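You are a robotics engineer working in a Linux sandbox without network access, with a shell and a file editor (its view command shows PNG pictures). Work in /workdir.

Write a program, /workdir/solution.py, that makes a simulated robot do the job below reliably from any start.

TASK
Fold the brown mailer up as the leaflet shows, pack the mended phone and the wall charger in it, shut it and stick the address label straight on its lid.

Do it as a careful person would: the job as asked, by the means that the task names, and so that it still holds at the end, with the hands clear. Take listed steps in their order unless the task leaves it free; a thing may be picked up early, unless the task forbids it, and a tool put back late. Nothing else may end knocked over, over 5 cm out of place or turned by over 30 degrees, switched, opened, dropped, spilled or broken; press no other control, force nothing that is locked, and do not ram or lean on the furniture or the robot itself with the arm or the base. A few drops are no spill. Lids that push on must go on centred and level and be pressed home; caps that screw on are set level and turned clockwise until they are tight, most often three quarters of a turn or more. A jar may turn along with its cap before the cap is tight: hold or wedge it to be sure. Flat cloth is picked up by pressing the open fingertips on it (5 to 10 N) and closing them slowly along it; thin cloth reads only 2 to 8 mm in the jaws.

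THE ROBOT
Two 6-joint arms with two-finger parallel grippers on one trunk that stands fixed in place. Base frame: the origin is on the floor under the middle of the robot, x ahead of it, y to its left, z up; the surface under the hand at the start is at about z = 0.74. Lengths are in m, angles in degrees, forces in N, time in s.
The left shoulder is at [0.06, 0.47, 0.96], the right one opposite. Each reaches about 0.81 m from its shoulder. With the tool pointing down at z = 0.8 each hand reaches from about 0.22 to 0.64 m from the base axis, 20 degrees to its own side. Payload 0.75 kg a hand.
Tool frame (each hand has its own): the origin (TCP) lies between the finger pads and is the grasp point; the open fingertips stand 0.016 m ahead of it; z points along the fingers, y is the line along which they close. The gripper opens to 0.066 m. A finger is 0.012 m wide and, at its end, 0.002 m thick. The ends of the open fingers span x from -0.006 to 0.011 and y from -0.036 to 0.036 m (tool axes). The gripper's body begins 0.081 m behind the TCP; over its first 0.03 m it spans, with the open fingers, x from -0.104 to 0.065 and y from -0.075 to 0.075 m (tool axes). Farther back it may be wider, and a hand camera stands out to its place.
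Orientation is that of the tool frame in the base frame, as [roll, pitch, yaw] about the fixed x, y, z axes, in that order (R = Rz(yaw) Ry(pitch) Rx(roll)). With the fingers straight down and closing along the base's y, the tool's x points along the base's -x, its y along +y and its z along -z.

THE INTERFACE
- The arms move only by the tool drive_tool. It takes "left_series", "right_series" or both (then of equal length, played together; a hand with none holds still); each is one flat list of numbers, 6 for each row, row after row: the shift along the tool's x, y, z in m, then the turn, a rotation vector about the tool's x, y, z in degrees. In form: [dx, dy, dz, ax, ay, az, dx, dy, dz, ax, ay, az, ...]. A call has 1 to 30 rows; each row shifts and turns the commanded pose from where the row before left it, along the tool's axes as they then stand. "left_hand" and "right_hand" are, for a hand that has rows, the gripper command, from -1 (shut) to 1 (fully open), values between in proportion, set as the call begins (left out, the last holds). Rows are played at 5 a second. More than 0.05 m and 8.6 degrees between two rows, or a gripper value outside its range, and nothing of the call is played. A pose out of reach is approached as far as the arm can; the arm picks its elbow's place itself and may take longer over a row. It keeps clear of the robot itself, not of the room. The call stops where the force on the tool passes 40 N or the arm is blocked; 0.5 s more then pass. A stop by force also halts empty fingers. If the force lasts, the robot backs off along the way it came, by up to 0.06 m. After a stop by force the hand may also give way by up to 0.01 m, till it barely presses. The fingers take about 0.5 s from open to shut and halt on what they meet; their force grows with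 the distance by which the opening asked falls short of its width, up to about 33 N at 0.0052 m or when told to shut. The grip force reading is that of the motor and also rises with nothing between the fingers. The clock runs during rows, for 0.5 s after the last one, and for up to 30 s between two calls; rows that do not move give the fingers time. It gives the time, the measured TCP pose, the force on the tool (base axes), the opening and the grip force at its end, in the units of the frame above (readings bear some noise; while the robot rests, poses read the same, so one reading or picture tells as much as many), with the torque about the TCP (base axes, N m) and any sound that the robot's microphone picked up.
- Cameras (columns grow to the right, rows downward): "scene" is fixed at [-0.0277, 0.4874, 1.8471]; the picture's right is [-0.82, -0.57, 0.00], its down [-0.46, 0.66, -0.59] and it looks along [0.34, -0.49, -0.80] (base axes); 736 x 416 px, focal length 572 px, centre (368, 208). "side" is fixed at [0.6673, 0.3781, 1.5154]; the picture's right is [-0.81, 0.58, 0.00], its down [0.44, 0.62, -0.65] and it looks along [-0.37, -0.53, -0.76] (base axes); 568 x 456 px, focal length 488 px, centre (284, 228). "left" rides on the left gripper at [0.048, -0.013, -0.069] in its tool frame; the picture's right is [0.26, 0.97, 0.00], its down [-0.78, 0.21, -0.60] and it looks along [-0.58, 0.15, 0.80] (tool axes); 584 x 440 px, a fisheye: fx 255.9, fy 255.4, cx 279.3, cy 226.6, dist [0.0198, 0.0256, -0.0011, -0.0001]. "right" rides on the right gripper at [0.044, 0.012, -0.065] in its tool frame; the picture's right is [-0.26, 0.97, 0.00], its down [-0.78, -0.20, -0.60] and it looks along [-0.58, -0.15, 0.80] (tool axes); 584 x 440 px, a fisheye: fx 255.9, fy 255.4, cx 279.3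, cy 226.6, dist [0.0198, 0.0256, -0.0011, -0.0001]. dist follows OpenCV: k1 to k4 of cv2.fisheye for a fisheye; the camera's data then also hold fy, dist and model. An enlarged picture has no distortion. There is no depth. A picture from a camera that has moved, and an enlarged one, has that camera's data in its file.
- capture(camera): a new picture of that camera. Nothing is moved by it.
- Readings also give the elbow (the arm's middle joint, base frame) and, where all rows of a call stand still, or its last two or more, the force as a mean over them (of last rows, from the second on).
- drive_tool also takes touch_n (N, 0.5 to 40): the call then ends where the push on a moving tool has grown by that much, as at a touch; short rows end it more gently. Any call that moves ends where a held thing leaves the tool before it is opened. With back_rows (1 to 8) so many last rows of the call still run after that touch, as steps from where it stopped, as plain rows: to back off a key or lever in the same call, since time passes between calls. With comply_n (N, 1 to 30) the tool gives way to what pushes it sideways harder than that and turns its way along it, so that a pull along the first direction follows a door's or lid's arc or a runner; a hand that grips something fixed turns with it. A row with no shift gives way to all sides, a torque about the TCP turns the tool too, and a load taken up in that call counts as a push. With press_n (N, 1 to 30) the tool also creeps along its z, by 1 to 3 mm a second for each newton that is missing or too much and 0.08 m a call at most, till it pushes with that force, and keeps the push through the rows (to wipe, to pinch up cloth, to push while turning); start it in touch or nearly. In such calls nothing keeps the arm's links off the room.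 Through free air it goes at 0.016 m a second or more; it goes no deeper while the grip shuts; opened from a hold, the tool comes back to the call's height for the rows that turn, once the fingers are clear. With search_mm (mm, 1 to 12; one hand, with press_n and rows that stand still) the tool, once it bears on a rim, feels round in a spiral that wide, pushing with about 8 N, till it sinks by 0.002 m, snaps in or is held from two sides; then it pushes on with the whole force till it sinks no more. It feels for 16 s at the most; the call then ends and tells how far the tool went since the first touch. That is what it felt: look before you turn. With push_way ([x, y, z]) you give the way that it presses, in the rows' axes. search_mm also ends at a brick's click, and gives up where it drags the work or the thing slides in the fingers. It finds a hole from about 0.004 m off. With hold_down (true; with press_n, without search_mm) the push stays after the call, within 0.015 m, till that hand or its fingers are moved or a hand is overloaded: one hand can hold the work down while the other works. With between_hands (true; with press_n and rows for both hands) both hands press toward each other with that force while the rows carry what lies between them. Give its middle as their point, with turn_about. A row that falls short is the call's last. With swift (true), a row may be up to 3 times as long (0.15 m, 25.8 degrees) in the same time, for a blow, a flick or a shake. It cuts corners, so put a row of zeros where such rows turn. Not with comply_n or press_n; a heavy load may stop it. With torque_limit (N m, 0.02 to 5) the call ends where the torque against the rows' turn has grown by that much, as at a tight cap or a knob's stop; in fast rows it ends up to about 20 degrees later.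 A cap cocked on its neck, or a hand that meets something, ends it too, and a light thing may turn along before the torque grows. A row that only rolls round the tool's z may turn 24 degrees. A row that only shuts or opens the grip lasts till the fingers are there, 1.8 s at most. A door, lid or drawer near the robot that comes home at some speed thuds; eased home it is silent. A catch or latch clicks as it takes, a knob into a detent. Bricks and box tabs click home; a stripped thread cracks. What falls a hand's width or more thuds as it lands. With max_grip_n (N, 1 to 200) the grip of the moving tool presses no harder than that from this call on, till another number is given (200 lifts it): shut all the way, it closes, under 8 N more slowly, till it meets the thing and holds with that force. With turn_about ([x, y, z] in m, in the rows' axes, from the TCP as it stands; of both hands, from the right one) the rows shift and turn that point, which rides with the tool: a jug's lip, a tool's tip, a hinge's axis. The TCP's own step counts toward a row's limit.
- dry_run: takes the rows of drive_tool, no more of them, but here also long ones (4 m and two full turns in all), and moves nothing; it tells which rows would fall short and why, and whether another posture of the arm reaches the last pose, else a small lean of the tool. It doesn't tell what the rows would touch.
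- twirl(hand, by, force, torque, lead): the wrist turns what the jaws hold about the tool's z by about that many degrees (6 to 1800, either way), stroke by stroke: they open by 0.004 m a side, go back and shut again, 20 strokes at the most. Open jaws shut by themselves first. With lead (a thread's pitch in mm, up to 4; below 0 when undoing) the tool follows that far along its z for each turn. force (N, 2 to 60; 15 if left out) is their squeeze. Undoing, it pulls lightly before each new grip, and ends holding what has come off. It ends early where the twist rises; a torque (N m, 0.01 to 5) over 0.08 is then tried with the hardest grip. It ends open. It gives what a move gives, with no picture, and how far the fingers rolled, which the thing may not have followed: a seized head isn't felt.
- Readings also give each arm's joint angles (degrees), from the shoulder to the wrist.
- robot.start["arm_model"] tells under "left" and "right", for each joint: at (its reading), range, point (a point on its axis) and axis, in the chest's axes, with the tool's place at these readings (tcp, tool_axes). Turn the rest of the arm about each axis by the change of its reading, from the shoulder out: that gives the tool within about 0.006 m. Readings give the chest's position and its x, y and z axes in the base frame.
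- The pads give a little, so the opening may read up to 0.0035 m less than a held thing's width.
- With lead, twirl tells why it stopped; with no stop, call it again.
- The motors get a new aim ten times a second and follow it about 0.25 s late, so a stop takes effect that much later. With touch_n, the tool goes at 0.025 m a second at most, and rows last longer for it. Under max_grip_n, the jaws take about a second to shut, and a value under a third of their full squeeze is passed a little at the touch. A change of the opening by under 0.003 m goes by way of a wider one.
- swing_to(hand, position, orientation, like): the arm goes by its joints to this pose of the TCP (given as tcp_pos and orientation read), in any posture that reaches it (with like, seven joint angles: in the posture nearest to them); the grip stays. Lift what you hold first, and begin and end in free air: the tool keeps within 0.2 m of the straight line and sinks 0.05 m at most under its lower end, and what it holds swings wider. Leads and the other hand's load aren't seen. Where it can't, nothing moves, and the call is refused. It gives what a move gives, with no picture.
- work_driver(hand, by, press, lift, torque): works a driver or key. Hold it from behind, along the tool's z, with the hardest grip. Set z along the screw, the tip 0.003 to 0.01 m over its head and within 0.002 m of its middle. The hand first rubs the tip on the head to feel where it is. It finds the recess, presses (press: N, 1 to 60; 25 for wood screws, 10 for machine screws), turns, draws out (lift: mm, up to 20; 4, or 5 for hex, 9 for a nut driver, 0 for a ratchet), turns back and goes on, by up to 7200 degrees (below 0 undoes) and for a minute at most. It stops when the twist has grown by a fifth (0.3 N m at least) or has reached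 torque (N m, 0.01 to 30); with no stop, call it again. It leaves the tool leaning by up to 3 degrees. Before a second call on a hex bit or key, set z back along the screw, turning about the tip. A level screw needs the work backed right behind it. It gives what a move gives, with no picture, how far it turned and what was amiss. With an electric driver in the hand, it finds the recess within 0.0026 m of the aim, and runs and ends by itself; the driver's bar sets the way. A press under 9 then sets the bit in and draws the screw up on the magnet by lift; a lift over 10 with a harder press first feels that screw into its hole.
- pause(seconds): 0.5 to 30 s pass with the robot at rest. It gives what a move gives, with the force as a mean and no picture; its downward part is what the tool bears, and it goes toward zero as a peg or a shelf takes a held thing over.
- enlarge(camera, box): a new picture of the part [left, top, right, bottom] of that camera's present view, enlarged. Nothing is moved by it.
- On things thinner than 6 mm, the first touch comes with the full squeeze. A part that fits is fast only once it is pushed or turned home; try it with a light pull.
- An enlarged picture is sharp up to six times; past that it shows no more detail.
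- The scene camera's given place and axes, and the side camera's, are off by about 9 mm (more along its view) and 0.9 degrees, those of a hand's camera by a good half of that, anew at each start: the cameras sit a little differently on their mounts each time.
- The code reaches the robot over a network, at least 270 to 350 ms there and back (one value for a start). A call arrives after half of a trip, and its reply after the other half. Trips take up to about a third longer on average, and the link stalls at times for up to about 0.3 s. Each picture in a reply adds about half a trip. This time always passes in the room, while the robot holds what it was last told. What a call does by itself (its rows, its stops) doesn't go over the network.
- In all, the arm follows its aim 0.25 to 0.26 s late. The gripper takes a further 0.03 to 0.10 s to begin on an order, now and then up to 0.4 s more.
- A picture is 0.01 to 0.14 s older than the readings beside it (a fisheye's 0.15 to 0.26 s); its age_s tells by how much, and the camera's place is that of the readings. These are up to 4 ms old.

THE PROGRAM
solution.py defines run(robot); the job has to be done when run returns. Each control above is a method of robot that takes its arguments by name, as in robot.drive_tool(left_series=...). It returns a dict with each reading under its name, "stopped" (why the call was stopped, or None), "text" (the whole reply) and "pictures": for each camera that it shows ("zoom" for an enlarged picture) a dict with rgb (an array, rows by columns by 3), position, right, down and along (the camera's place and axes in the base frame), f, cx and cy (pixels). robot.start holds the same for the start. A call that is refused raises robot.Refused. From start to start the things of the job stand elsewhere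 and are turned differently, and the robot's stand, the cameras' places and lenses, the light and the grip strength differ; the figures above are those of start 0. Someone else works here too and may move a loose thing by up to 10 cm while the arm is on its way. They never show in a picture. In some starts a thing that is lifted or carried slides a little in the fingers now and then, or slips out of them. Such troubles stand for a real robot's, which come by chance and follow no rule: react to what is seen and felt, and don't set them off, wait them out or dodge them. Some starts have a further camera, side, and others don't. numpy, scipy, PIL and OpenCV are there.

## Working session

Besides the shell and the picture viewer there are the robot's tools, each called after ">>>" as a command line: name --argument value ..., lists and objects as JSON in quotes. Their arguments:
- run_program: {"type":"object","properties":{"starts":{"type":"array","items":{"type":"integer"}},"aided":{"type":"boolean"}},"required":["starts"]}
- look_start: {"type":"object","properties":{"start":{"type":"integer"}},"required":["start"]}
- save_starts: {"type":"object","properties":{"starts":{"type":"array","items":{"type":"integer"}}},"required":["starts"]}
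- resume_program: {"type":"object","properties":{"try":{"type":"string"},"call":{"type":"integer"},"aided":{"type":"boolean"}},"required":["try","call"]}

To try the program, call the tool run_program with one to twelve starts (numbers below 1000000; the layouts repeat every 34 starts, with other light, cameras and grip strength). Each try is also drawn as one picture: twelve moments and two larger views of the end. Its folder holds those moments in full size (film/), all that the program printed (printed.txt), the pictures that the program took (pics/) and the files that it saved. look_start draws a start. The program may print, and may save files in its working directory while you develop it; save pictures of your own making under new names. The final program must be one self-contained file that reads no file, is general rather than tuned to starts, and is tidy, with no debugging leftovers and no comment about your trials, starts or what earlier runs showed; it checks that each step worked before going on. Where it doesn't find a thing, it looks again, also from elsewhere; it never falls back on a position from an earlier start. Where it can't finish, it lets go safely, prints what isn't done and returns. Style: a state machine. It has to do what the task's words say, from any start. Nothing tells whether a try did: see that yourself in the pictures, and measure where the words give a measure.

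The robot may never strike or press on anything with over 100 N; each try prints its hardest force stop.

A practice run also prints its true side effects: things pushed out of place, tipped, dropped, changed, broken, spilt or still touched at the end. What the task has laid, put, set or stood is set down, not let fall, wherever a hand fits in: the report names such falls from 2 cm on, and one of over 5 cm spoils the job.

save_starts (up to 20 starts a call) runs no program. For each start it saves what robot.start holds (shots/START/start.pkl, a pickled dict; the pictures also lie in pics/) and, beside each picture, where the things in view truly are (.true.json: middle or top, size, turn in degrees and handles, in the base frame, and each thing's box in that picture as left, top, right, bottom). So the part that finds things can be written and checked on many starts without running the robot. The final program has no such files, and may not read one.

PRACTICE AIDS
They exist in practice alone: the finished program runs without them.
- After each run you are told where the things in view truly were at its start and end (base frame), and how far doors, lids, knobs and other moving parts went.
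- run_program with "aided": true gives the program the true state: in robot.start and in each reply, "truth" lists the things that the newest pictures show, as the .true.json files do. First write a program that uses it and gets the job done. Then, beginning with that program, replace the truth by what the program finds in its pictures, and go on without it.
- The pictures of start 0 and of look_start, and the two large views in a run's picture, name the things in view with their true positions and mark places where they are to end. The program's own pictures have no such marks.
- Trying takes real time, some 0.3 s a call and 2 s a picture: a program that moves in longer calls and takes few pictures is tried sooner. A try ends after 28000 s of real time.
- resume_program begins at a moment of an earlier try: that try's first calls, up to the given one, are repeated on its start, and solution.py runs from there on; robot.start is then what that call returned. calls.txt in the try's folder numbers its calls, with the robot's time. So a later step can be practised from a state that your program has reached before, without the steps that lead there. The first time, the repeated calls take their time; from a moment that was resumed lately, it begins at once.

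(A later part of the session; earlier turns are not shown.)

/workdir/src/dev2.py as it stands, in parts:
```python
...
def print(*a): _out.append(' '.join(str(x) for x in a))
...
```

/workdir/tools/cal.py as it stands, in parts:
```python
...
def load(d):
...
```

>>> run_program --starts '[12,21,49]' --aided true

```text
start 12: the program ran to its end; ended at 102 s after 54 calls; force stops 0; side effects: none; picture: runs/016_start12/film.png
truly, at the start (base frame, m): brown mailer middle [0.332, -0.066, 0.741], turned -85.0 degrees; mended phone middle [0.288, -0.341, 0.748], turned -37.0 degrees; brown mailer inside top [0.336, -0.066, 0.743], turned -85.0 degrees; wall charger middle [0.555, -0.262, 0.749], turned -54.0 degrees; address label middle [0.515, 0.187, 0.815], turned -56.0 degrees; brown mailer left outer wall middle [0.321, 0.051, 0.741], turned to -0.0 degrees (shut 90.0, open 0.0); brown mailer left wall top middle [0.318, 0.084, 0.741], turned to -0.0 degrees (shut 90.0, open 0.0); brown mailer left back ear middle [0.401, 0.048, 0.741], turned to 0.0 degrees (shut 90.0, open 0.0); brown mailer left inner wall middle [0.315, 0.116, 0.741], turned to -0.0 degrees (shut 90.0, open 0.0); brown mailer left front ear middle [0.243, 0.034, 0.741], turned to -0.0 degrees (shut 90.0, open 0.0); brown mailer left lid wing middle [0.483, 0.046, 0.741], turned to 0.0 degrees (shut 90.0, open 0.0); brown mailer back wall middle [0.412, -0.059, 0.741], turned to -0.0 degrees (shut 90.0, open 0.0); brown mailer front wall middle [0.251, -0.073, 0.741], turned to 0.0 degrees (shut 90.0, open 0.0); brown mailer right inner wall middle [0.348, -0.248, 0.741], turned to -0.0 degrees (shut 90.0, open 0.0); brown mailer right wall top middle [0.345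, -0.217, 0.741], turned to -0.0 degrees (shut 90.0, open 0.0); brown mailer right outer wall middle [0.342, -0.184, 0.741], turned to -0.0 degrees (shut 90.0, open 0.0)
truly, at the end (base frame, m): brown mailer middle [0.332, -0.066, 0.741], turned -85.0 degrees; mended phone middle [0.288, -0.341, 0.748], turned -37.0 degrees; brown mailer inside top [0.336, -0.066, 0.743], turned -85.0 degrees; wall charger middle [0.555, -0.262, 0.749], turned -54.0 degrees; address label middle [0.515, 0.187, 0.815], turned -56.0 degrees; brown mailer right front ear middle [0.262, -0.18, 0.741], turned to -0.0 degrees (shut 90.0, open 0.0); brown mailer left lid wing middle [0.483, 0.046, 0.741], turned to 0.0 degrees (shut 90.0, open 0.0); label feeder middle [0.552, 0.213, 0.777], turned -56.0 degrees; brown mailer right wall top middle [0.345, -0.217, 0.741], turned to -0.0 degrees (shut 90.0, open 0.0); brown mailer right outer wall middle [0.342, -0.184, 0.741], turned to -0.0 degrees (shut 90.0, open 0.0); brown mailer left back ear middle [0.401, 0.048, 0.741], turned to 0.0 degrees (shut 90.0, open 0.0); brown mailer right inner wall middle [0.348, -0.248, 0.741], turned to -0.0 degrees (shut 90.0, open 0.0); brown mailer left inner wall middle [0.315, 0.116, 0.741], turned to -0.0 degrees (shut 90.0, open 0.0); brown mailer left wall top middle [0.318, 0.084, 0.741], turned to -0.0 degrees (shut 90.0, open 0.0); brown mailer front wall middle [0.251, -0.073, 0.741], turned to 0.0 degrees (shut 90.0, open 0.0); brown mailer left outer wall middle [0.321, 0.051, 0.741], turned to -0.0 degrees (shut 90.0, open 0.0)
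truly, parts that move: brown mailer left outer wall turns from 90 (shut) to 0 (open) degrees: -0 at the start, -0 to -0 on the way, -0 at the end; brown mailer left wall top turns from 90 (shut) to 0 (open) degrees: -0 at the start, -0 to -0 on the way, -0 at the end; brown mailer left back ear turns from 90 (shut) to 0 (open) degrees: 0 at the start, 0 to 0 on the way, 0 at the end; brown mailer left inner wall turns from 90 (shut) to 0 (open) degrees: -0 at the start, -0 to -0 on the way, -0 at the end; brown mailer left front ear turns from 90 (shut) to 0 (open) degrees: -0 at the start, -0 to -0 on the way, -0 at the end; brown mailer left lid wing turns from 90 (shut) to 0 (open) degrees: 0 at the start, 0 to 0 on the way, 0 at the end; brown mailer back wall turns from 90 (shut) to 0 (open) degrees: -0 at the start, -0 to -0 on the way, -0 at the end; brown mailer front wall turns from 90 (shut) to 0 (open) degrees: 0 at the start, 0 to 0 on the way, 0 at the end

start 21: the program ran to its end; ended at 107 s after 54 calls; force stops 0; side effects: none; picture: runs/016_start21/film.png
truly, at the start (base frame, m): brown mailer middle [0.344, 0.116, 0.741], turned -75.0 degrees; mended phone middle [0.364, -0.207, 0.748], turned 154.0 degrees; brown mailer inside top [0.348, 0.117, 0.743], turned -75.0 degrees; wall charger middle [0.577, -0.181, 0.749], turned 173.0 degrees; address label middle [0.553, 0.33, 0.815], turned -118.0 degrees; brown mailer right inner wall middle [0.391, -0.061, 0.741], turned to -0.0 degrees (shut 90.0, open 0.0); brown mailer right wall top middle [0.383, -0.03, 0.741], turned to -0.0 degrees (shut 90.0, open 0.0); brown mailer left back ear middle [0.393, 0.24, 0.741], turned to 0.0 degrees (shut 90.0, open 0.0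); brown mailer right front ear middle [0.295, -0.009, 0.741], turned to -0.0 degrees (shut 90.0, open 0.0); brown mailer back wall middle [0.423, 0.137, 0.741], turned to -0.0 degrees (shut 90.0, open 0.0); brown mailer right outer wall middle [0.375, 0.002, 0.741], turned to -0.0 degrees (shut 90.0, open 0.0); brown mailer left outer wall middle [0.314, 0.23, 0.741], turned to -0.0 degrees (shut 90.0, open 0.0); brown mailer left wall top middle [0.305, 0.262, 0.741], turned to -0.0 degrees (shut 90.0, open 0.0); brown mailer left lid wing middle [0.474, 0.252, 0.741], turned to 0.0 degrees (shut 90.0, open 0.0); brown mailer lid middle [0.499, 0.157, 0.741], turned to -0.0 degrees (shut 90.0, open 0.0); brown mailer left inner wall middle [0.297, 0.292, 0.741], turned to -0.0 degrees (shut 90.0, open 0.0)
truly, at the end (base frame, m): brown mailer middle [0.344, 0.116, 0.741], turned -75.0 degrees; mended phone middle [0.364, -0.207, 0.748], turned 154.0 degrees; brown mailer inside top [0.348, 0.117, 0.743], turned -75.0 degrees; wall charger middle [0.577, -0.181, 0.749], turned 173.0 degrees; address label middle [0.553, 0.33, 0.815], turned -118.0 degrees; brown mailer back wall middle [0.423, 0.137, 0.741], turned to -0.0 degrees (shut 90.0, open 0.0); brown mailer lid middle [0.499, 0.157, 0.741], turned to -0.0 degrees (shut 90.0, open 0.0); brown mailer right lid wing middle [0.525, 0.062, 0.741], turned to 0.0 degrees (shut 90.0, open 0.0); brown mailer right back ear middle [0.449, 0.032, 0.741], turned to 0.0 degrees (shut 90.0, open 0.0); brown mailer tuck flap middle [0.572, 0.177, 0.741], turned to -0.0 degrees (shut 90.0, open 0.0); brown mailer left lid wing middle [0.474, 0.252, 0.741], turned to 0.0 degrees (shut 90.0, open 0.0); brown mailer left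 back ear middle [0.393, 0.24, 0.741], turned to 0.0 degrees (shut 90.0, open 0.0); brown mailer right outer wall middle [0.375, 0.002, 0.741], turned to -0.0 degrees (shut 90.0, open 0.0); brown mailer right wall top middle [0.383, -0.03, 0.741], turned to -0.0 degrees (shut 90.0, open 0.0); brown mailer left outer wall middle [0.314, 0.23, 0.741], turned to -0.0 degrees (shut 90.0, open 0.0); brown mailer right inner wall middle [0.391, -0.061, 0.741], turned to -0.0 degrees (shut 90.0, open 0.0)
truly, parts that move: brown mailer right inner wall turns from 90 (shut) to 0 (open) degrees: -0 at the start, -0 to -0 on the way, -0 at the end; brown mailer right wall top turns from 90 (shut) to 0 (open) degrees: -0 at the start, -0 to -0 on the way, -0 at the end; brown mailer left back ear turns from 90 (shut) to 0 (open) degrees: 0 at the start, 0 to 0 on the way, 0 at the end; brown mailer right front ear turns from 90 (shut) to 0 (open) degrees: -0 at the start, -0 to -0 on the way, -0 at the end; brown mailer back wall turns from 90 (shut) to 0 (open) degrees: -0 at the start, -0 to -0 on the way, -0 at the end; brown mailer right outer wall turns from 90 (shut) to 0 (open) degrees: -0 at the start, -0 to -0 on the way, -0 at the end; brown mailer left outer wall turns from 90 (shut) to 0 (open) degrees: -0 at the start, -0 to -0 on the way, -0 at the end; brown mailer left wall top turns from 90 (shut) to 0 (open) degrees: -0 at the start, -0 to -0 on the way, -0 at the end

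start 49: the program ran to its end; ended at 105 s after 54 calls; force stops 0; side effects: none; picture: runs/016_start49/film.png
truly, at the start (base frame, m): brown mailer middle [0.313, -0.032, 0.741], turned -73.0 degrees; mended phone middle [0.365, -0.312, 0.748], turned 23.0 degrees; brown mailer inside top [0.317, -0.03, 0.743], turned -73.0 degrees; wall charger middle [0.466, -0.256, 0.749], turned -103.0 degrees; address label middle [0.465, 0.258, 0.815], turned -124.0 degrees; brown mailer left back ear middle [0.358, 0.094, 0.741], turned to 0.0 degrees (shut 90.0, open 0.0); brown mailer left outer wall middle [0.278, 0.081, 0.741], turned to -0.0 degrees (shut 90.0, open 0.0); brown mailer left wall top middle [0.269, 0.113, 0.741], turned to -0.0 degrees (shut 90.0, open 0.0); brown mailer back wall middle [0.39, -0.008, 0.741], turned to -0.0 degrees (shut 90.0, open 0.0); brown mailer left lid wing middle [0.438, 0.11, 0.741], turned to 0.0 degrees (shut 90.0, open 0.0); brown mailer left inner wall middle [0.259, 0.143, 0.741], turned to -0.0 degrees (shut 90.0, open 0.0); brown mailer lid middle [0.466, 0.015, 0.741], turned to -0.0 degrees (shut 90.0, open 0.0); brown mailer left front ear middle [0.205, 0.048, 0.741], turned to -0.0 degrees (shut 90.0, open 0.0); brown mailer right inner wall middle [0.366, -0.206, 0.741], turned to -0.0 degrees (shut 90.0, open 0.0); brown mailer front wall middle [0.236, -0.055, 0.741], turned to 0.0 degrees (shut 90.0, open 0.0); label feeder middle [0.503, 0.232, 0.777], turned -124.0 degrees
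truly, at the end (base frame, m): brown mailer middle [0.313, -0.032, 0.741], turned -73.0 degrees; mended phone middle [0.365, -0.312, 0.748], turned 23.0 degrees; brown mailer inside top [0.317, -0.03, 0.743], turned -73.0 degrees; wall charger middle [0.466, -0.256, 0.749], turned -103.0 degrees; address label middle [0.465, 0.258, 0.815], turned -124.0 degrees; brown mailer left lid wing middle [0.438, 0.11, 0.741], turned to 0.0 degrees (shut 90.0, open 0.0); label feeder middle [0.503, 0.232, 0.777], turned -124.0 degrees; brown mailer right front ear middle [0.268, -0.158, 0.741], turned to -0.0 degrees (shut 90.0, open 0.0); brown mailer right wall top middle [0.357, -0.176, 0.741], turned to -0.0 degrees (shut 90.0, open 0.0); brown mailer right inner wall middle [0.366, -0.206, 0.741], turned to -0.0 degrees (shut 90.0, open 0.0); brown mailer right outer wall middle [0.347, -0.144, 0.741], turned to -0.0 degrees (shut 90.0, open 0.0); brown mailer lid middle [0.466, 0.015, 0.741], turned to -0.0 degrees (shut 90.0, open 0.0); brown mailer tuck flap middle [0.539, 0.037, 0.741], turned to -0.0 degrees (shut 90.0, open 0.0); brown mailer left back ear middle [0.358, 0.094, 0.741], turned to 0.0 degrees (shut 90.0, open 0.0); brown mailer back wall middle [0.39, -0.008, 0.741], turned to -0.0 degrees (shut 90.0, open 0.0); brown mailer front wall middle [0.236, -0.055, 0.741], turned to 0.0 degrees (shut 90.0, open 0.0)
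truly, parts that move: brown mailer left back ear turns from 90 (shut) to 0 (open) degrees: 0 at the start, 0 to 0 on the way, 0 at the end; brown mailer left outer wall turns from 90 (shut) to 0 (open) degrees: -0 at the start, -0 to -0 on the way, -0 at the end; brown mailer left wall top turns from 90 (shut) to 0 (open) degrees: -0 at the start, -0 to -0 on the way, -0 at the end; brown mailer back wall turns from 90 (shut) to 0 (open) degrees: -0 at the start, -0 to -0 on the way, -0 at the end; brown mailer left lid wing turns from 90 (shut) to 0 (open) degrees: 0 at the start, 0 to 0 on the way, 0 at the end; brown mailer left inner wall turns from 90 (shut) to 0 (open) degrees: -0 at the start, -0 to -0 on the way, -0 at the end; brown mailer lid turns from 90 (shut) to 0 (open) degrees: -0 at the start, -0 to -0 on the way, -0 at the end; brown mailer left front ear turns from 90 (shut) to 0 (open) degrees: -0 at the start, -0 to -0 on the way, -0 at the end
```

```bash
cd /workdir; cat runs/016*/out.txt; cat > tools/sysid3.py <<'E'
import pickle,glob,numpy as np
np.set_printoptions(precision=2,suppress=True,linewidth=170)
for j in range(6):
  print('joint',j)
  for d in sorted(glob.glob('runs/016*')):
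    rec=pickle.load(open(d+'/rec.pkl','rb'))
    for h,R in rec.items():
        k,jj,step,q,qc,aim,way,G=(np.array(v) for v in zip(*R)); e=np.degrees(q-qc)[:,j]; s=way[:,j]; g=G[:,j]; m=jj<4
        A=np.column_stack([s*0+1,g,-s,-s*np.abs(g)]); 
        def fit(c): 
            x=np.linalg.lstsq(A[m][:,c],e[m],rcond=None)[0]; r=e[m]-A[m][:,c]@x; return x,r
        x,r=fit([0,1,2,3]); i=np.flatnonzero(jj==4)
        print(' ',d[-7:],h[0],'G',g.min().round(1),g.max().round(1),'full',x,'%.2f'%r.std(),'| g,s,sg',fit([1,2,3])[0],'%.2f'%fit([1,2,3])[1].std(),'| 1,g,s %.2f'%fit([0,1,2])[1].std(),'byspeed',np.array([(r*s[m])[step[m]==v].mean() for v in(.004,.01,.04)]),'creep %.2f'%((e[i]-e[i-1])*s[i]).mean())
E
python3 tools/sysid3.py
```

```text
joint 0
  start12 l G 0.0 0.0 full [0.03 0.   0.29 0.  ] 0.11 | g,s,sg [0.   0.29 0.  ] 0.11 | 1,g,s 0.11 byspeed [-0.   -0.02  0.01] creep 0.02
  start12 r G 0.0 0.0 full [-0.06  0.    0.22  0.  ] 0.08 | g,s,sg [0.   0.24 0.  ] 0.09 | 1,g,s 0.08 byspeed [-0.01  0.01 -0.  ] creep 0.03
  start21 l G 0.0 0.0 full [0.02 0.   0.27 0.  ] 0.11 | g,s,sg [0.   0.27 0.  ] 0.11 | 1,g,s 0.11 byspeed [ 0.01 -0.   -0.01] creep 0.03
  start21 r G 0.0 0.0 full [0.02 0.   0.29 0.  ] 0.10 | g,s,sg [0.   0.28 0.  ] 0.10 | 1,g,s 0.10 byspeed [ 0.   -0.02  0.01] creep 0.02
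  start49 l G 0.0 0.0 full [0.   0.   0.23 0.  ] 0.13 | g,s,sg [0.   0.23 0.  ] 0.13 | 1,g,s 0.13 byspeed [-0.03 -0.06  0.05] creep 0.06
  start49 r G 0.0 0.0 full [0.05 0.   0.32 0.  ] 0.10 | g,s,sg [0.   0.31 0.  ] 0.10 | 1,g,s 0.10 byspeed [ 0.02 -0.02 -0.  ] creep 0.09
joint 1
  start12 l G 3.2 6.2 full [0.13 0.16 0.   0.13] 0.13 | g,s,sg [ 0.19 -0.    0.13] 0.14 | 1,g,s 0.17 byspeed [-0.04  0.02  0.02] creep 0.07
  start12 r G 2.8 6.6 full [0.12 0.19 0.1  0.11] 0.13 | g,s,sg [0.21 0.1  0.11] 0.13 | 1,g,s 0.16 byspeed [ 0.04 -0.04 -0.  ] creep 0.09
  start21 l G 3.2 6.2 full [0.1  0.17 0.17 0.1 ] 0.12 | g,s,sg [0.19 0.16 0.1 ] 0.12 | 1,g,s 0.14 byspeed [-0.04 -0.04  0.05] creep 0.09
  start21 r G 2.8 6.5 full [0.17 0.17 0.3  0.07] 0.10 | g,s,sg [0.21 0.3  0.07] 0.11 | 1,g,s 0.12 byspeed [ 0.03 -0.02 -0.01] creep 0.11
  start49 l G 3.2 6.2 full [ 0.21  0.17 -0.02  0.13] 0.11 | g,s,sg [ 0.21 -0.02  0.13] 0.12 | 1,g,s 0.15 byspeed [ 0.  0. -0.] creep 0.05
  start49 r G 2.8 6.6 full [0.05 0.2  0.08 0.13] 0.14 | g,s,sg [0.21 0.08 0.13] 0.14 | 1,g,s 0.17 byspeed [-0.   -0.01  0.01] creep 0.06
joint 2
  start12 l G 2.2 2.9 full [-0.14  0.28  0.18  0.12] 0.21 | g,s,sg [0.23 0.14 0.14] 0.21 | 1,g,s 0.21 byspeed [-0.04  0.07 -0.01] creep 0.18
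  start12 r G 2.2 3.0 full [ 0.6  -0.07  0.11  0.14] 0.17 | g,s,sg [0.16 0.14 0.12] 0.17 | 1,g,s 0.17 byspeed [ 0.05  0.05 -0.06] creep 0.09
  start21 l G 2.2 2.9 full [-0.25  0.3   0.4  -0.01] 0.15 | g,s,sg [0.21 0.33 0.02] 0.15 | 1,g,s 0.15 byspeed [ 0.03  0.04 -0.04] creep 0.12
  start21 r G 2.3 3.0 full [ 0.23  0.09 -0.03  0.19] 0.21 | g,s,sg [ 0.17 -0.02  0.18] 0.21 | 1,g,s 0.21 byspeed [ 0.07  0.   -0.04] creep 0.11
  start49 l G 2.2 2.9 full [-0.34  0.31  0.55 -0.02] 0.17 | g,s,sg [0.18 0.45 0.01] 0.17 | 1,g,s 0.17 byspeed [ 0.    0.03 -0.02] creep 0.15
  start49 r G 2.3 3.0 full [-0.32  0.31  0.05  0.18] 0.21 | g,s,sg [0.19 0.05 0.19] 0.21 | 1,g,s 0.22 byspeed [ 0.04  0.04 -0.05] creep 0.18
joint 3
  start12 l G -0.2 0.2 full [-0.08  0.63  0.02  0.99] 0.26 | g,s,sg [0.85 0.03 0.89] 0.26 | 1,g,s 0.27 byspeed [ 0.08  0.08 -0.09] creep -0.10
  start12 r G -0.2 0.2 full [-0.08  0.93  0.12 -0.04] 0.35 | g,s,sg [1.18 0.1  0.01] 0.35 | 1,g,s 0.35 byspeed [ 0.07 -0.   -0.04] creep 0.06
  start21 l G -0.2 0.2 full [-0.11  1.05  0.2  -0.29] 0.27 | g,s,sg [ 1.34  0.19 -0.33] 0.28 | 1,g,s 0.27 byspeed [ 0.05 -0.   -0.03] creep 0.01
  start21 r G -0.2 0.2 full [-0.03  1.44  0.02  0.93] 0.30 | g,s,sg [1.52 0.01 0.98] 0.30 | 1,g,s 0.31 byspeed [-0.01  0.01 -0.  ] creep -0.18
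  start49 l G -0.2 0.2 full [-0.01  0.93  0.02  0.88] 0.30 | g,s,sg [0.94 0.02 0.88] 0.30 | 1,g,s 0.30 byspeed [ 0.01  0.07 -0.05] creep 0.01
  start49 r G -0.2 0.2 full [-0.13  0.97  0.15  0.09] 0.27 | g,s,sg [1.39 0.1  0.3 ] 0.27 | 1,g,s 0.27 byspeed [ 0.    0.09 -0.05] creep 0.03
joint 4
  start12 l G -0.1 0.3 full [-0.1   0.7   0.16 -0.05] 0.22 | g,s,sg [0.31 0.16 0.02] 0.22 | 1,g,s 0.22 byspeed [-0.    0.02 -0.01] creep 0.13
  start12 r G -0.1 0.3 full [ 0.03  0.29  0.28 -0.69] 0.21 | g,s,sg [ 0.4   0.27 -0.65] 0.21 | 1,g,s 0.22 byspeed [-0.02  0.01  0.01] creep 0.01
  start21 l G -0.1 0.3 full [-0.04  0.14  0.2  -0.18] 0.16 | g,s,sg [ 0.01  0.2  -0.15] 0.16 | 1,g,s 0.16 byspeed [-0.04  0.04  0.01] creep 0.04
  start21 r G -0.1 0.3 full [0.05 0.73 0.15 0.23] 0.19 | g,s,sg [0.91 0.13 0.29] 0.19 | 1,g,s 0.19 byspeed [ 0.03 -0.   -0.02] creep 0.14
  start49 l G -0.1 0.3 full [-0.08  0.9   0.17 -0.41] 0.19 | g,s,sg [ 0.58  0.17 -0.35] 0.19 | 1,g,s 0.19 byspeed [-0.   -0.07  0.04] creep 0.01
  start49 r G -0.1 0.3 full [-0.02  0.74  0.1   0.36] 0.20 | g,s,sg [0.66 0.11 0.33] 0.20 | 1,g,s 0.20 byspeed [ 0.06  0.02 -0.05] creep 0.05
joint 5
  start12 l G -0.0 0.1 full [ 0.    2.11  0.31 -0.83] 0.30 | g,s,sg [ 2.17  0.31 -0.83] 0.30 | 1,g,s 0.30 byspeed [ 0.07  0.11 -0.11] creep 0.08
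  start12 r G 0.0 0.1 full [-0.04  1.76  0.25 -0.16] 0.37 | g,s,sg [ 0.98  0.24 -0.1 ] 0.37 | 1,g,s 0.37 byspeed [ 0.11  0.07 -0.11] creep 0.01
  start21 l G -0.0 0.1 full [0.03 2.14 0.27 1.49] 0.28 | g,s,sg [2.72 0.26 1.5 ] 0.28 | 1,g,s 0.28 byspeed [-0.03  0.11 -0.04] creep 0.02
  start21 r G 0.0 0.1 full [0.05 1.43 0.26 2.29] 0.33 | g,s,sg [2.33 0.26 2.22] 0.33 | 1,g,s 0.33 byspeed [-0.06  0.06  0.01] creep -0.03
  start49 l G -0.0 0.1 full [ 0.02 -0.25  0.39 -1.62] 0.29 | g,s,sg [ 0.09  0.39 -1.62] 0.29 | 1,g,s 0.29 byspeed [-0.    0.07 -0.04] creep 0.05
  start49 r G 0.0 0.1 full [0.09 0.46 0.14 2.11] 0.28 | g,s,sg [2.19 0.15 1.98] 0.29 | 1,g,s 0.29 byspeed [ 0.12 -0.08 -0.03] creep 0.12
```

```bash
cd /workdir; ls; ls src exp tools runs; cat mk.sh
```

```text
__pycache__
cal12.pkl
exp
mk.sh
pics
runs
shots
solution.py
src
start0
tools
view
exp:
e1.py
e10.py
e11.py
e2.py
e3.py
e4.py
e5.py
e6.py
e7.py
e8.py
e9.py
f1.py

runs:
003_start8
004_start6
004_start7
005_start6
006_start12
007_start12
008_start12
009_start12
009_start20
010_start12
011_start12
012_start12
013_start12
014_start12
015_start12
016_start12
016_start21
016_start49

src:
base.py
cal12.py
dev0.py
dev1.py
dev2.py
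kin0.py
motion.py
prim0.py
vis0.py

tools:
cal.py
fitcal.py
mont.py
o.sh
ortho.py
sysid.py
sysid2.py
sysid3.py
cd /workdir
python3 - "$2" "$3" <<'P' > /tmp/resume.py
import sys,glob,pickle
if sys.argv[1]:
    d=glob.glob('runs/'+sys.argv[1]+'*')[0]; n=int(sys.argv[2]); log=pickle.load(open(d+'/log.pkl','rb'))
    print('RESUME=',(n,pickle.load(open(d+'/snaps.pkl','rb'))[n],{k:v for k,v in log[0][1].items() if k.startswith(('left_','right_'))}))
else: print('RESUME=None')
P
cat src/base.py src/motion.py src/vis0.py src/cal12.py /tmp/resume.py src/dev2.py src/prim0.py exp/$1.py > solution.py; python3 -m py_compile solution.py
```

```bash
cd /workdir; cat src/base.py src/motion.py
```

```text
import time

import cv2
import numpy as np
from scipy.optimize import least_squares
from scipy.spatial.transform import Rotation

SIDES = ('left', 'right')
TABLE = 0.74
UP = np.array([0., 0., 1.])


class Trouble(Exception):
    """A step did not work out."""


# ---------------------------------------------------------------- geometry

def unit(v):
    v = np.asarray(v, float)
    return v / np.linalg.norm(v)


def pose(p=(0, 0, 0), R=np.eye(3)):
    T = np.eye(4)
    T[:3, :3], T[:3, 3] = R, p
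    return T


def inv(T):
    return pose(-T[:3, :3].T @ T[:3, 3], T[:3, :3].T)


def apply(T, X):
    return np.asarray(X, float) @ T[:3, :3].T + T[:3, 3]


def skew(a):
    return np.array([[0, -a[2], a[1]], [a[2], 0, -a[0]], [-a[1], a[0], 0]])


def rot(v):
    angle = np.linalg.norm(v)
    if angle < 1e-12:
        return np.eye(3)
    K = skew(np.asarray(v) / angle)
    return np.eye(3) + np.sin(angle) * K + (1 - np.cos(angle)) * K @ K


def rotv(R):
    w = np.array([R[2, 1] - R[1, 2], R[0, 2] - R[2, 0], R[1, 0] - R[0, 1]]) / 2
    sin, cos = np.linalg.norm(w), (np.trace(R) - 1) / 2
    if cos < -0.9:
        return Rotation.from_matrix(R).as_rotvec()
    return w if sin < 1e-9 else w * np.arctan2(sin, cos) / sin


def axes(z, y):
    """The rotation with this z axis whose y axis is nearest to y."""
    z = unit(z)
    y = unit(np.asarray(y, float) - z * np.dot(y, z))
    return np.column_stack([np.cross(y, z), y, z])


def squared_up(M):
    u, _, v = np.linalg.svd(M)
    return u @ v


def between(A, B, f):
    turn = rotv(A[:3, :3].T @ B[:3, :3])
    return pose(A[:3, 3] + f * (B[:3, 3] - A[:3, 3]), A[:3, :3] @ rot(f * turn))


def apart(A, B):
    """Distance in metres and angle in degrees between two poses."""
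    return np.linalg.norm(A[:3, 3] - B[:3, 3]), np.degrees(np.linalg.norm(rotv(A[:3, :3].T @ B[:3, :3])))


def sind(a):
    return np.sin(np.radians(a))


def cosd(a):
    return np.cos(np.radians(a))


# ---------------------------------------------------------------- arms

JOINTS = [0, 1, 3, 4, 5, 6]                             # the third reading is no real joint
TIP = pose([0.003, 0, 0.016])                           # between the fingertips, from the TCP
OPEN = 0.066
STIFFNESS = np.array([48., 265., 227., 11., 40., 10.])  # N m per radian
USUAL_SAG = np.radians([0, .5, .5, 0, 0, 0])
USUAL_LAG = np.radians([.3, .65, .55, .2, .13, .35])


class Chain:
    """Kinematics of one arm, from its joints to the point between its fingertips."""

    def __init__(self, model, chest):
        self.q0 = np.radians(model['at'])[JOINTS]
        self.limits = np.radians(model['range'])[JOINTS]
        self.points = np.array(model['point'])[JOINTS] + chest
        self.axes = np.array([unit(model['axis'][j]) for j in JOINTS])
        self.end = pose(np.array(model['tcp']) + chest, squared_up(np.array(model['tool_axes']).T)) @ TIP
        self.K = np.array([skew(a) for a in self.axes])
        self.K2 = self.K @ self.K

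    def forward(self, q):
        """Pose, Jacobian and the places of the joints."""
        d = (q - self.q0)[:, None, None]
        turns = np.eye(3) + np.sin(d) * self.K + (1 - np.cos(d)) * self.K2
        R, t, A, P = np.eye(3), np.zeros(3), np.zeros((6, 3)), np.zeros((6, 3))
        for i in range(6):
            A[i], P[i] = R @ self.axes[i], R @ self.points[i] + t
            R = R @ turns[i]
            t = P[i] - R @ self.points[i]
        T = pose(t, R) @ self.end
        return T, np.vstack([np.cross(A, T[:3, 3] - P).T, A.T]), P

    def inverse(self, T, q):
        """Joints near q for a pose, and by how much they miss it."""
        for _ in range(40):
            F, J, _ = self.forward(q)
            e = np.r_[T[:3, 3] - F[:3, 3], rotv(T[:3, :3] @ F[:3, :3].T)]
            if np.abs(e).max() < 2e-5:
                break
            d = np.linalg.solve(J.T @ J + 1e-5 * np.eye(6), J.T @ e)
            q = np.clip(q + d / max(1, np.abs(d).max() / 0.3), *self.limits.T)
        return q, np.linalg.norm(e[:3]) + 0.1 * np.linalg.norm(e[3:])

    def weight(self, q):
        """Rough torque of the arm's own weight on each joint."""
        T, J, P = self.forward(q)
        masses = ((0.8, (P[1] + P[2]) / 2, 1), (0.7, (P[2] + P[4]) / 2, 2), (0.6, apply(T, [-0.02, 0, -0.125]), 5))
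        return sum(np.einsum('ij,ij->i', J[3:].T, np.cross(p - P, -9.81 * m * UP)) * (np.arange(6) <= last)
                   for m, p, last in masses)


class Arm:
    """One arm: where it truly is, and what to command so that its soft, sticky joints get somewhere."""

    def __init__(self, side, start):
        self.side = side
        self.chain = Chain(start['arm_model'][side], np.array(start['chest position']))
        self.offset, self.base, self.mount = np.zeros(6), np.eye(4), None
        self.servo = np.column_stack([USUAL_SAG, np.zeros(6), USUAL_LAG])
        self.samples = []
        self.way, self.trim, self.force = np.zeros(6), np.zeros(6), np.zeros(3)
        self.command, self.grip = None, OPEN
        self.read(start)
        self.aim, self.goal = self.q, self.T

    def read(self, reply):
        R = Rotation.from_euler('xyz', reply[self.side + '_orientation'], degrees=True).as_matrix()
        T = pose(reply[self.side + '_tcp_pos'], R) @ TIP
        q = np.radians(reply[self.side + '_joint angles'])[JOINTS]
        F, J, _ = self.chain.forward(q)
        weight = np.repeat([10., 1.], 3)
        e, J = np.r_[T[:3, 3] - F[:3, 3], rotv(R @ F[:3, :3].T)] * weight, J * weight[:, None]
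        self.q = q + np.linalg.solve(J.T @ J + np.eye(6), J.T @ e)
        self.gap = reply[self.side + '_finger_gap']
        self.squeeze = reply[self.side + '_finger_force']

    def true(self, q):
        return self.base @ self.chain.forward(q + self.offset)[0]

    @property
    def T(self):
        return self.true(self.q)

    def solve(self, T, near=None):
        q, miss = self.chain.inverse(inv(self.base) @ T, (self.aim if near is None else near) + self.offset)
        q = q - self.offset
        inside = np.all(np.abs(q - self.chain.limits.mean(1)) < np.ptp(self.chain.limits, axis=1) / 2 - 0.05)
        return q if miss < 5e-4 and inside else None

    def drive(self, q, force):
        """Joint command under which the arm comes to rest at q while it pushes with a force."""
        rest = self.servo[:, 0] + self.servo[:, 1] * self.chain.weight(q) - self.servo[:, 2] * self.way
        return q - rest + self.trim + self.chain.forward(q)[1][:3].T @ force / STIFFNESS

    def learn(self, commanded, travel):
        """Refit sag and friction of each joint from where free moves came to rest."""
        self.samples.append((self.q - commanded, self.chain.weight(self.q), self.way.copy(), travel))
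        error, load, way, far = (np.array(v) for v in zip(*self.samples))
        for j in range(6):
            w = (far[:, j] > 0.01) * 0.98 ** np.arange(len(far))[::-1] / np.radians(0.15) ** 2
            A = np.column_stack([np.ones(len(w)), load[:, j], -way[:, j]])
            prior = 1 / np.radians([0.5, 0.3, 0.25]) ** 2
            self.servo[j] = np.linalg.solve(A.T @ (A * w[:, None]) + np.diag(prior),
                                            A.T @ (w * error[:, j]) + prior * [USUAL_SAG[j], 0, USUAL_LAG[j]])


class Hands:
    """Moves both arms through true poses of their fingertips."""

    def __init__(self, robot):
        self.robot = robot
        self.arm = {side: Arm(side, robot.start) for side in SIDES}

    def take(self, reply):
        if 'left_tcp_pos' in reply:
            for arm in self.arm.values():
                arm.read(reply)
        return reply

    def swing(self, side, q):
        """Go by the joints; this also makes the robot's commanded pose known."""
        arm = self.arm[side]
        arm.way, arm.trim, arm.force = np.zeros(6), np.zeros(6), np.zeros(3)
        command = arm.drive(q, arm.force)
        T = arm.chain.forward(command)[0] @ inv(TIP)
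        self.take(self.robot.swing_to(
            hand=side, position=T[:3, 3].tolist(), like=np.insert(np.degrees(command), 2, 0).tolist(),
            orientation=Rotation.from_matrix(T[:3, :3]).as_euler('xyz', degrees=True).tolist()))
        arm.command, arm.aim, arm.goal = T, q, arm.true(q)

    def go(self, step=0.03, turn=7., grip=None, force=None, free=False, wait=0, **ways):
        """Lead the named hands together through their poses; step and turn are the most per row."""
        options = {k: ways.pop(k) for k in list(ways) if k not in SIDES}
        ways = {s: w if isinstance(w, list) else [w] for s, w in ways.items()}
        for side in list(grip or ()) + list(force or ()):
            ways.setdefault(side, [self.arm[side].goal])
        legs = max(len(w) for w in ways.values())
        ways = {s: [self.arm[s].goal] + w + w[-1:] * (legs - len(w)) for s, w in ways.items()}
        paths = {s: [] for s in ways}
        for i in range(legs):
            n = max(int(np.ceil(max(np.divide(apart(w[i], w[i + 1]), (step, turn)).max(), 1) - 1e-6)) for w in ways.values())
            for s, w in ways.items():
                paths[s] += [between(w[i], w[i + 1], (k + 1) / n) for k in range(n)]
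        aims = {s: self.joint_path(s, path) for s, path in paths.items()}
        commands, last, travel = {}, {}, {}
        for s in ways:
            arm, commands[s], travel[s] = self.arm[s], [], np.zeros(6)
            push = np.array((force or {}).get(s, arm.force), float)
            before = arm.q if free else arm.aim
            for k, q in enumerate(aims[s]):
                change = q - before
                travel[s] = np.where(change * arm.way > 0, travel[s], 0) + np.abs(change)
                arm.way = np.clip(arm.way + change / np.radians(0.06), -1, 1)
                arm.trim = arm.trim * (not free)
                last[s], before = arm.drive(q, arm.force + (push - arm.force) * (k + 1) / len(aims[s])), q
                commands[s].append(arm.chain.forward(last[s])[0] @ inv(TIP))
            arm.aim, arm.goal, arm.force = aims[s][-1], ways[s][-1], push
        for s, gap in (grip or {}).items():
            self.arm[s].grip = gap
            options[s + '_hand'] = float(np.clip(2 * gap / OPEN - 1, -1, 1))
        reply = self.play(commands, wait, options)
        if free:
            for s in ways:
                self.arm[s].learn(last[s], travel[s])
        return reply

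    def joint_path(self, side, path):
        aims = [self.arm[side].aim]
        for T in path:
            aims.append(self.arm[side].solve(T, aims[-1]))
            if aims[-1] is None:
                raise Trouble(f'the {side} hand cannot reach {np.round(T[:3, 3], 3)}')
        return aims[1:]

    def play(self, commands, wait, options):
        rows = {s: [] for s in commands}
        for targets in zip(*commands.values()):
            starts = [self.arm[s].command for s in commands]
            n = int(max(np.divide(apart(A, B), (0.0495, 8.5)).max() for A, B in zip(starts, targets))) + 1
            for s, A, B in zip(commands, starts, targets):
                for k in range(n):
                    D = inv(between(A, B, k / n)) @ between(A, B, (k + 1) / n)
                    rows[s] += D[:3, 3].tolist() + np.degrees(rotv(D[:3, :3])).tolist()
                self.arm[s].command = B
        rows = {s: r + [0.] * 6 * wait for s, r in rows.items()}
        for i in range(0, max(map(len, rows.values())), 180):
            reply = self.take(self.robot.drive_tool(**{s + '_series': r[i:i + 180] for s, r in rows.items()}, **options))
            short = [f'{k}: {v}' for k, v in reply.items() if 'out of reach' in k]
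            if reply['stopped'] or short:
                for s in rows:
                    self.swing(s, self.arm[s].q)
                raise Trouble(reply['stopped'] or short[0])
        return reply

    def error(self, side):
        return self.arm[side].goal[:3, 3] - self.arm[side].T[:3, 3]

    def settle(self, *sides, within=0.001, tries=3):
        """Correct what is left between the hands and their goals."""
        for _ in range(tries):
            off = [s for s in sides if np.linalg.norm(self.error(s)) > within]
            if not off:
                break
            for s in off:
                arm = self.arm[s]
                miss = arm.aim - arm.q
                miss = miss * (np.abs(miss) > np.radians(0.03))
                same = miss * arm.way > 0
                arm.trim = arm.trim + np.where(same, 0.9, 0.3) * miss
                arm.way = np.where(miss == 0, arm.way / 2, np.clip(arm.way * same + miss / np.radians(0.12), -1, 1))
            self.go(**{s: self.arm[s].goal for s in off})
```

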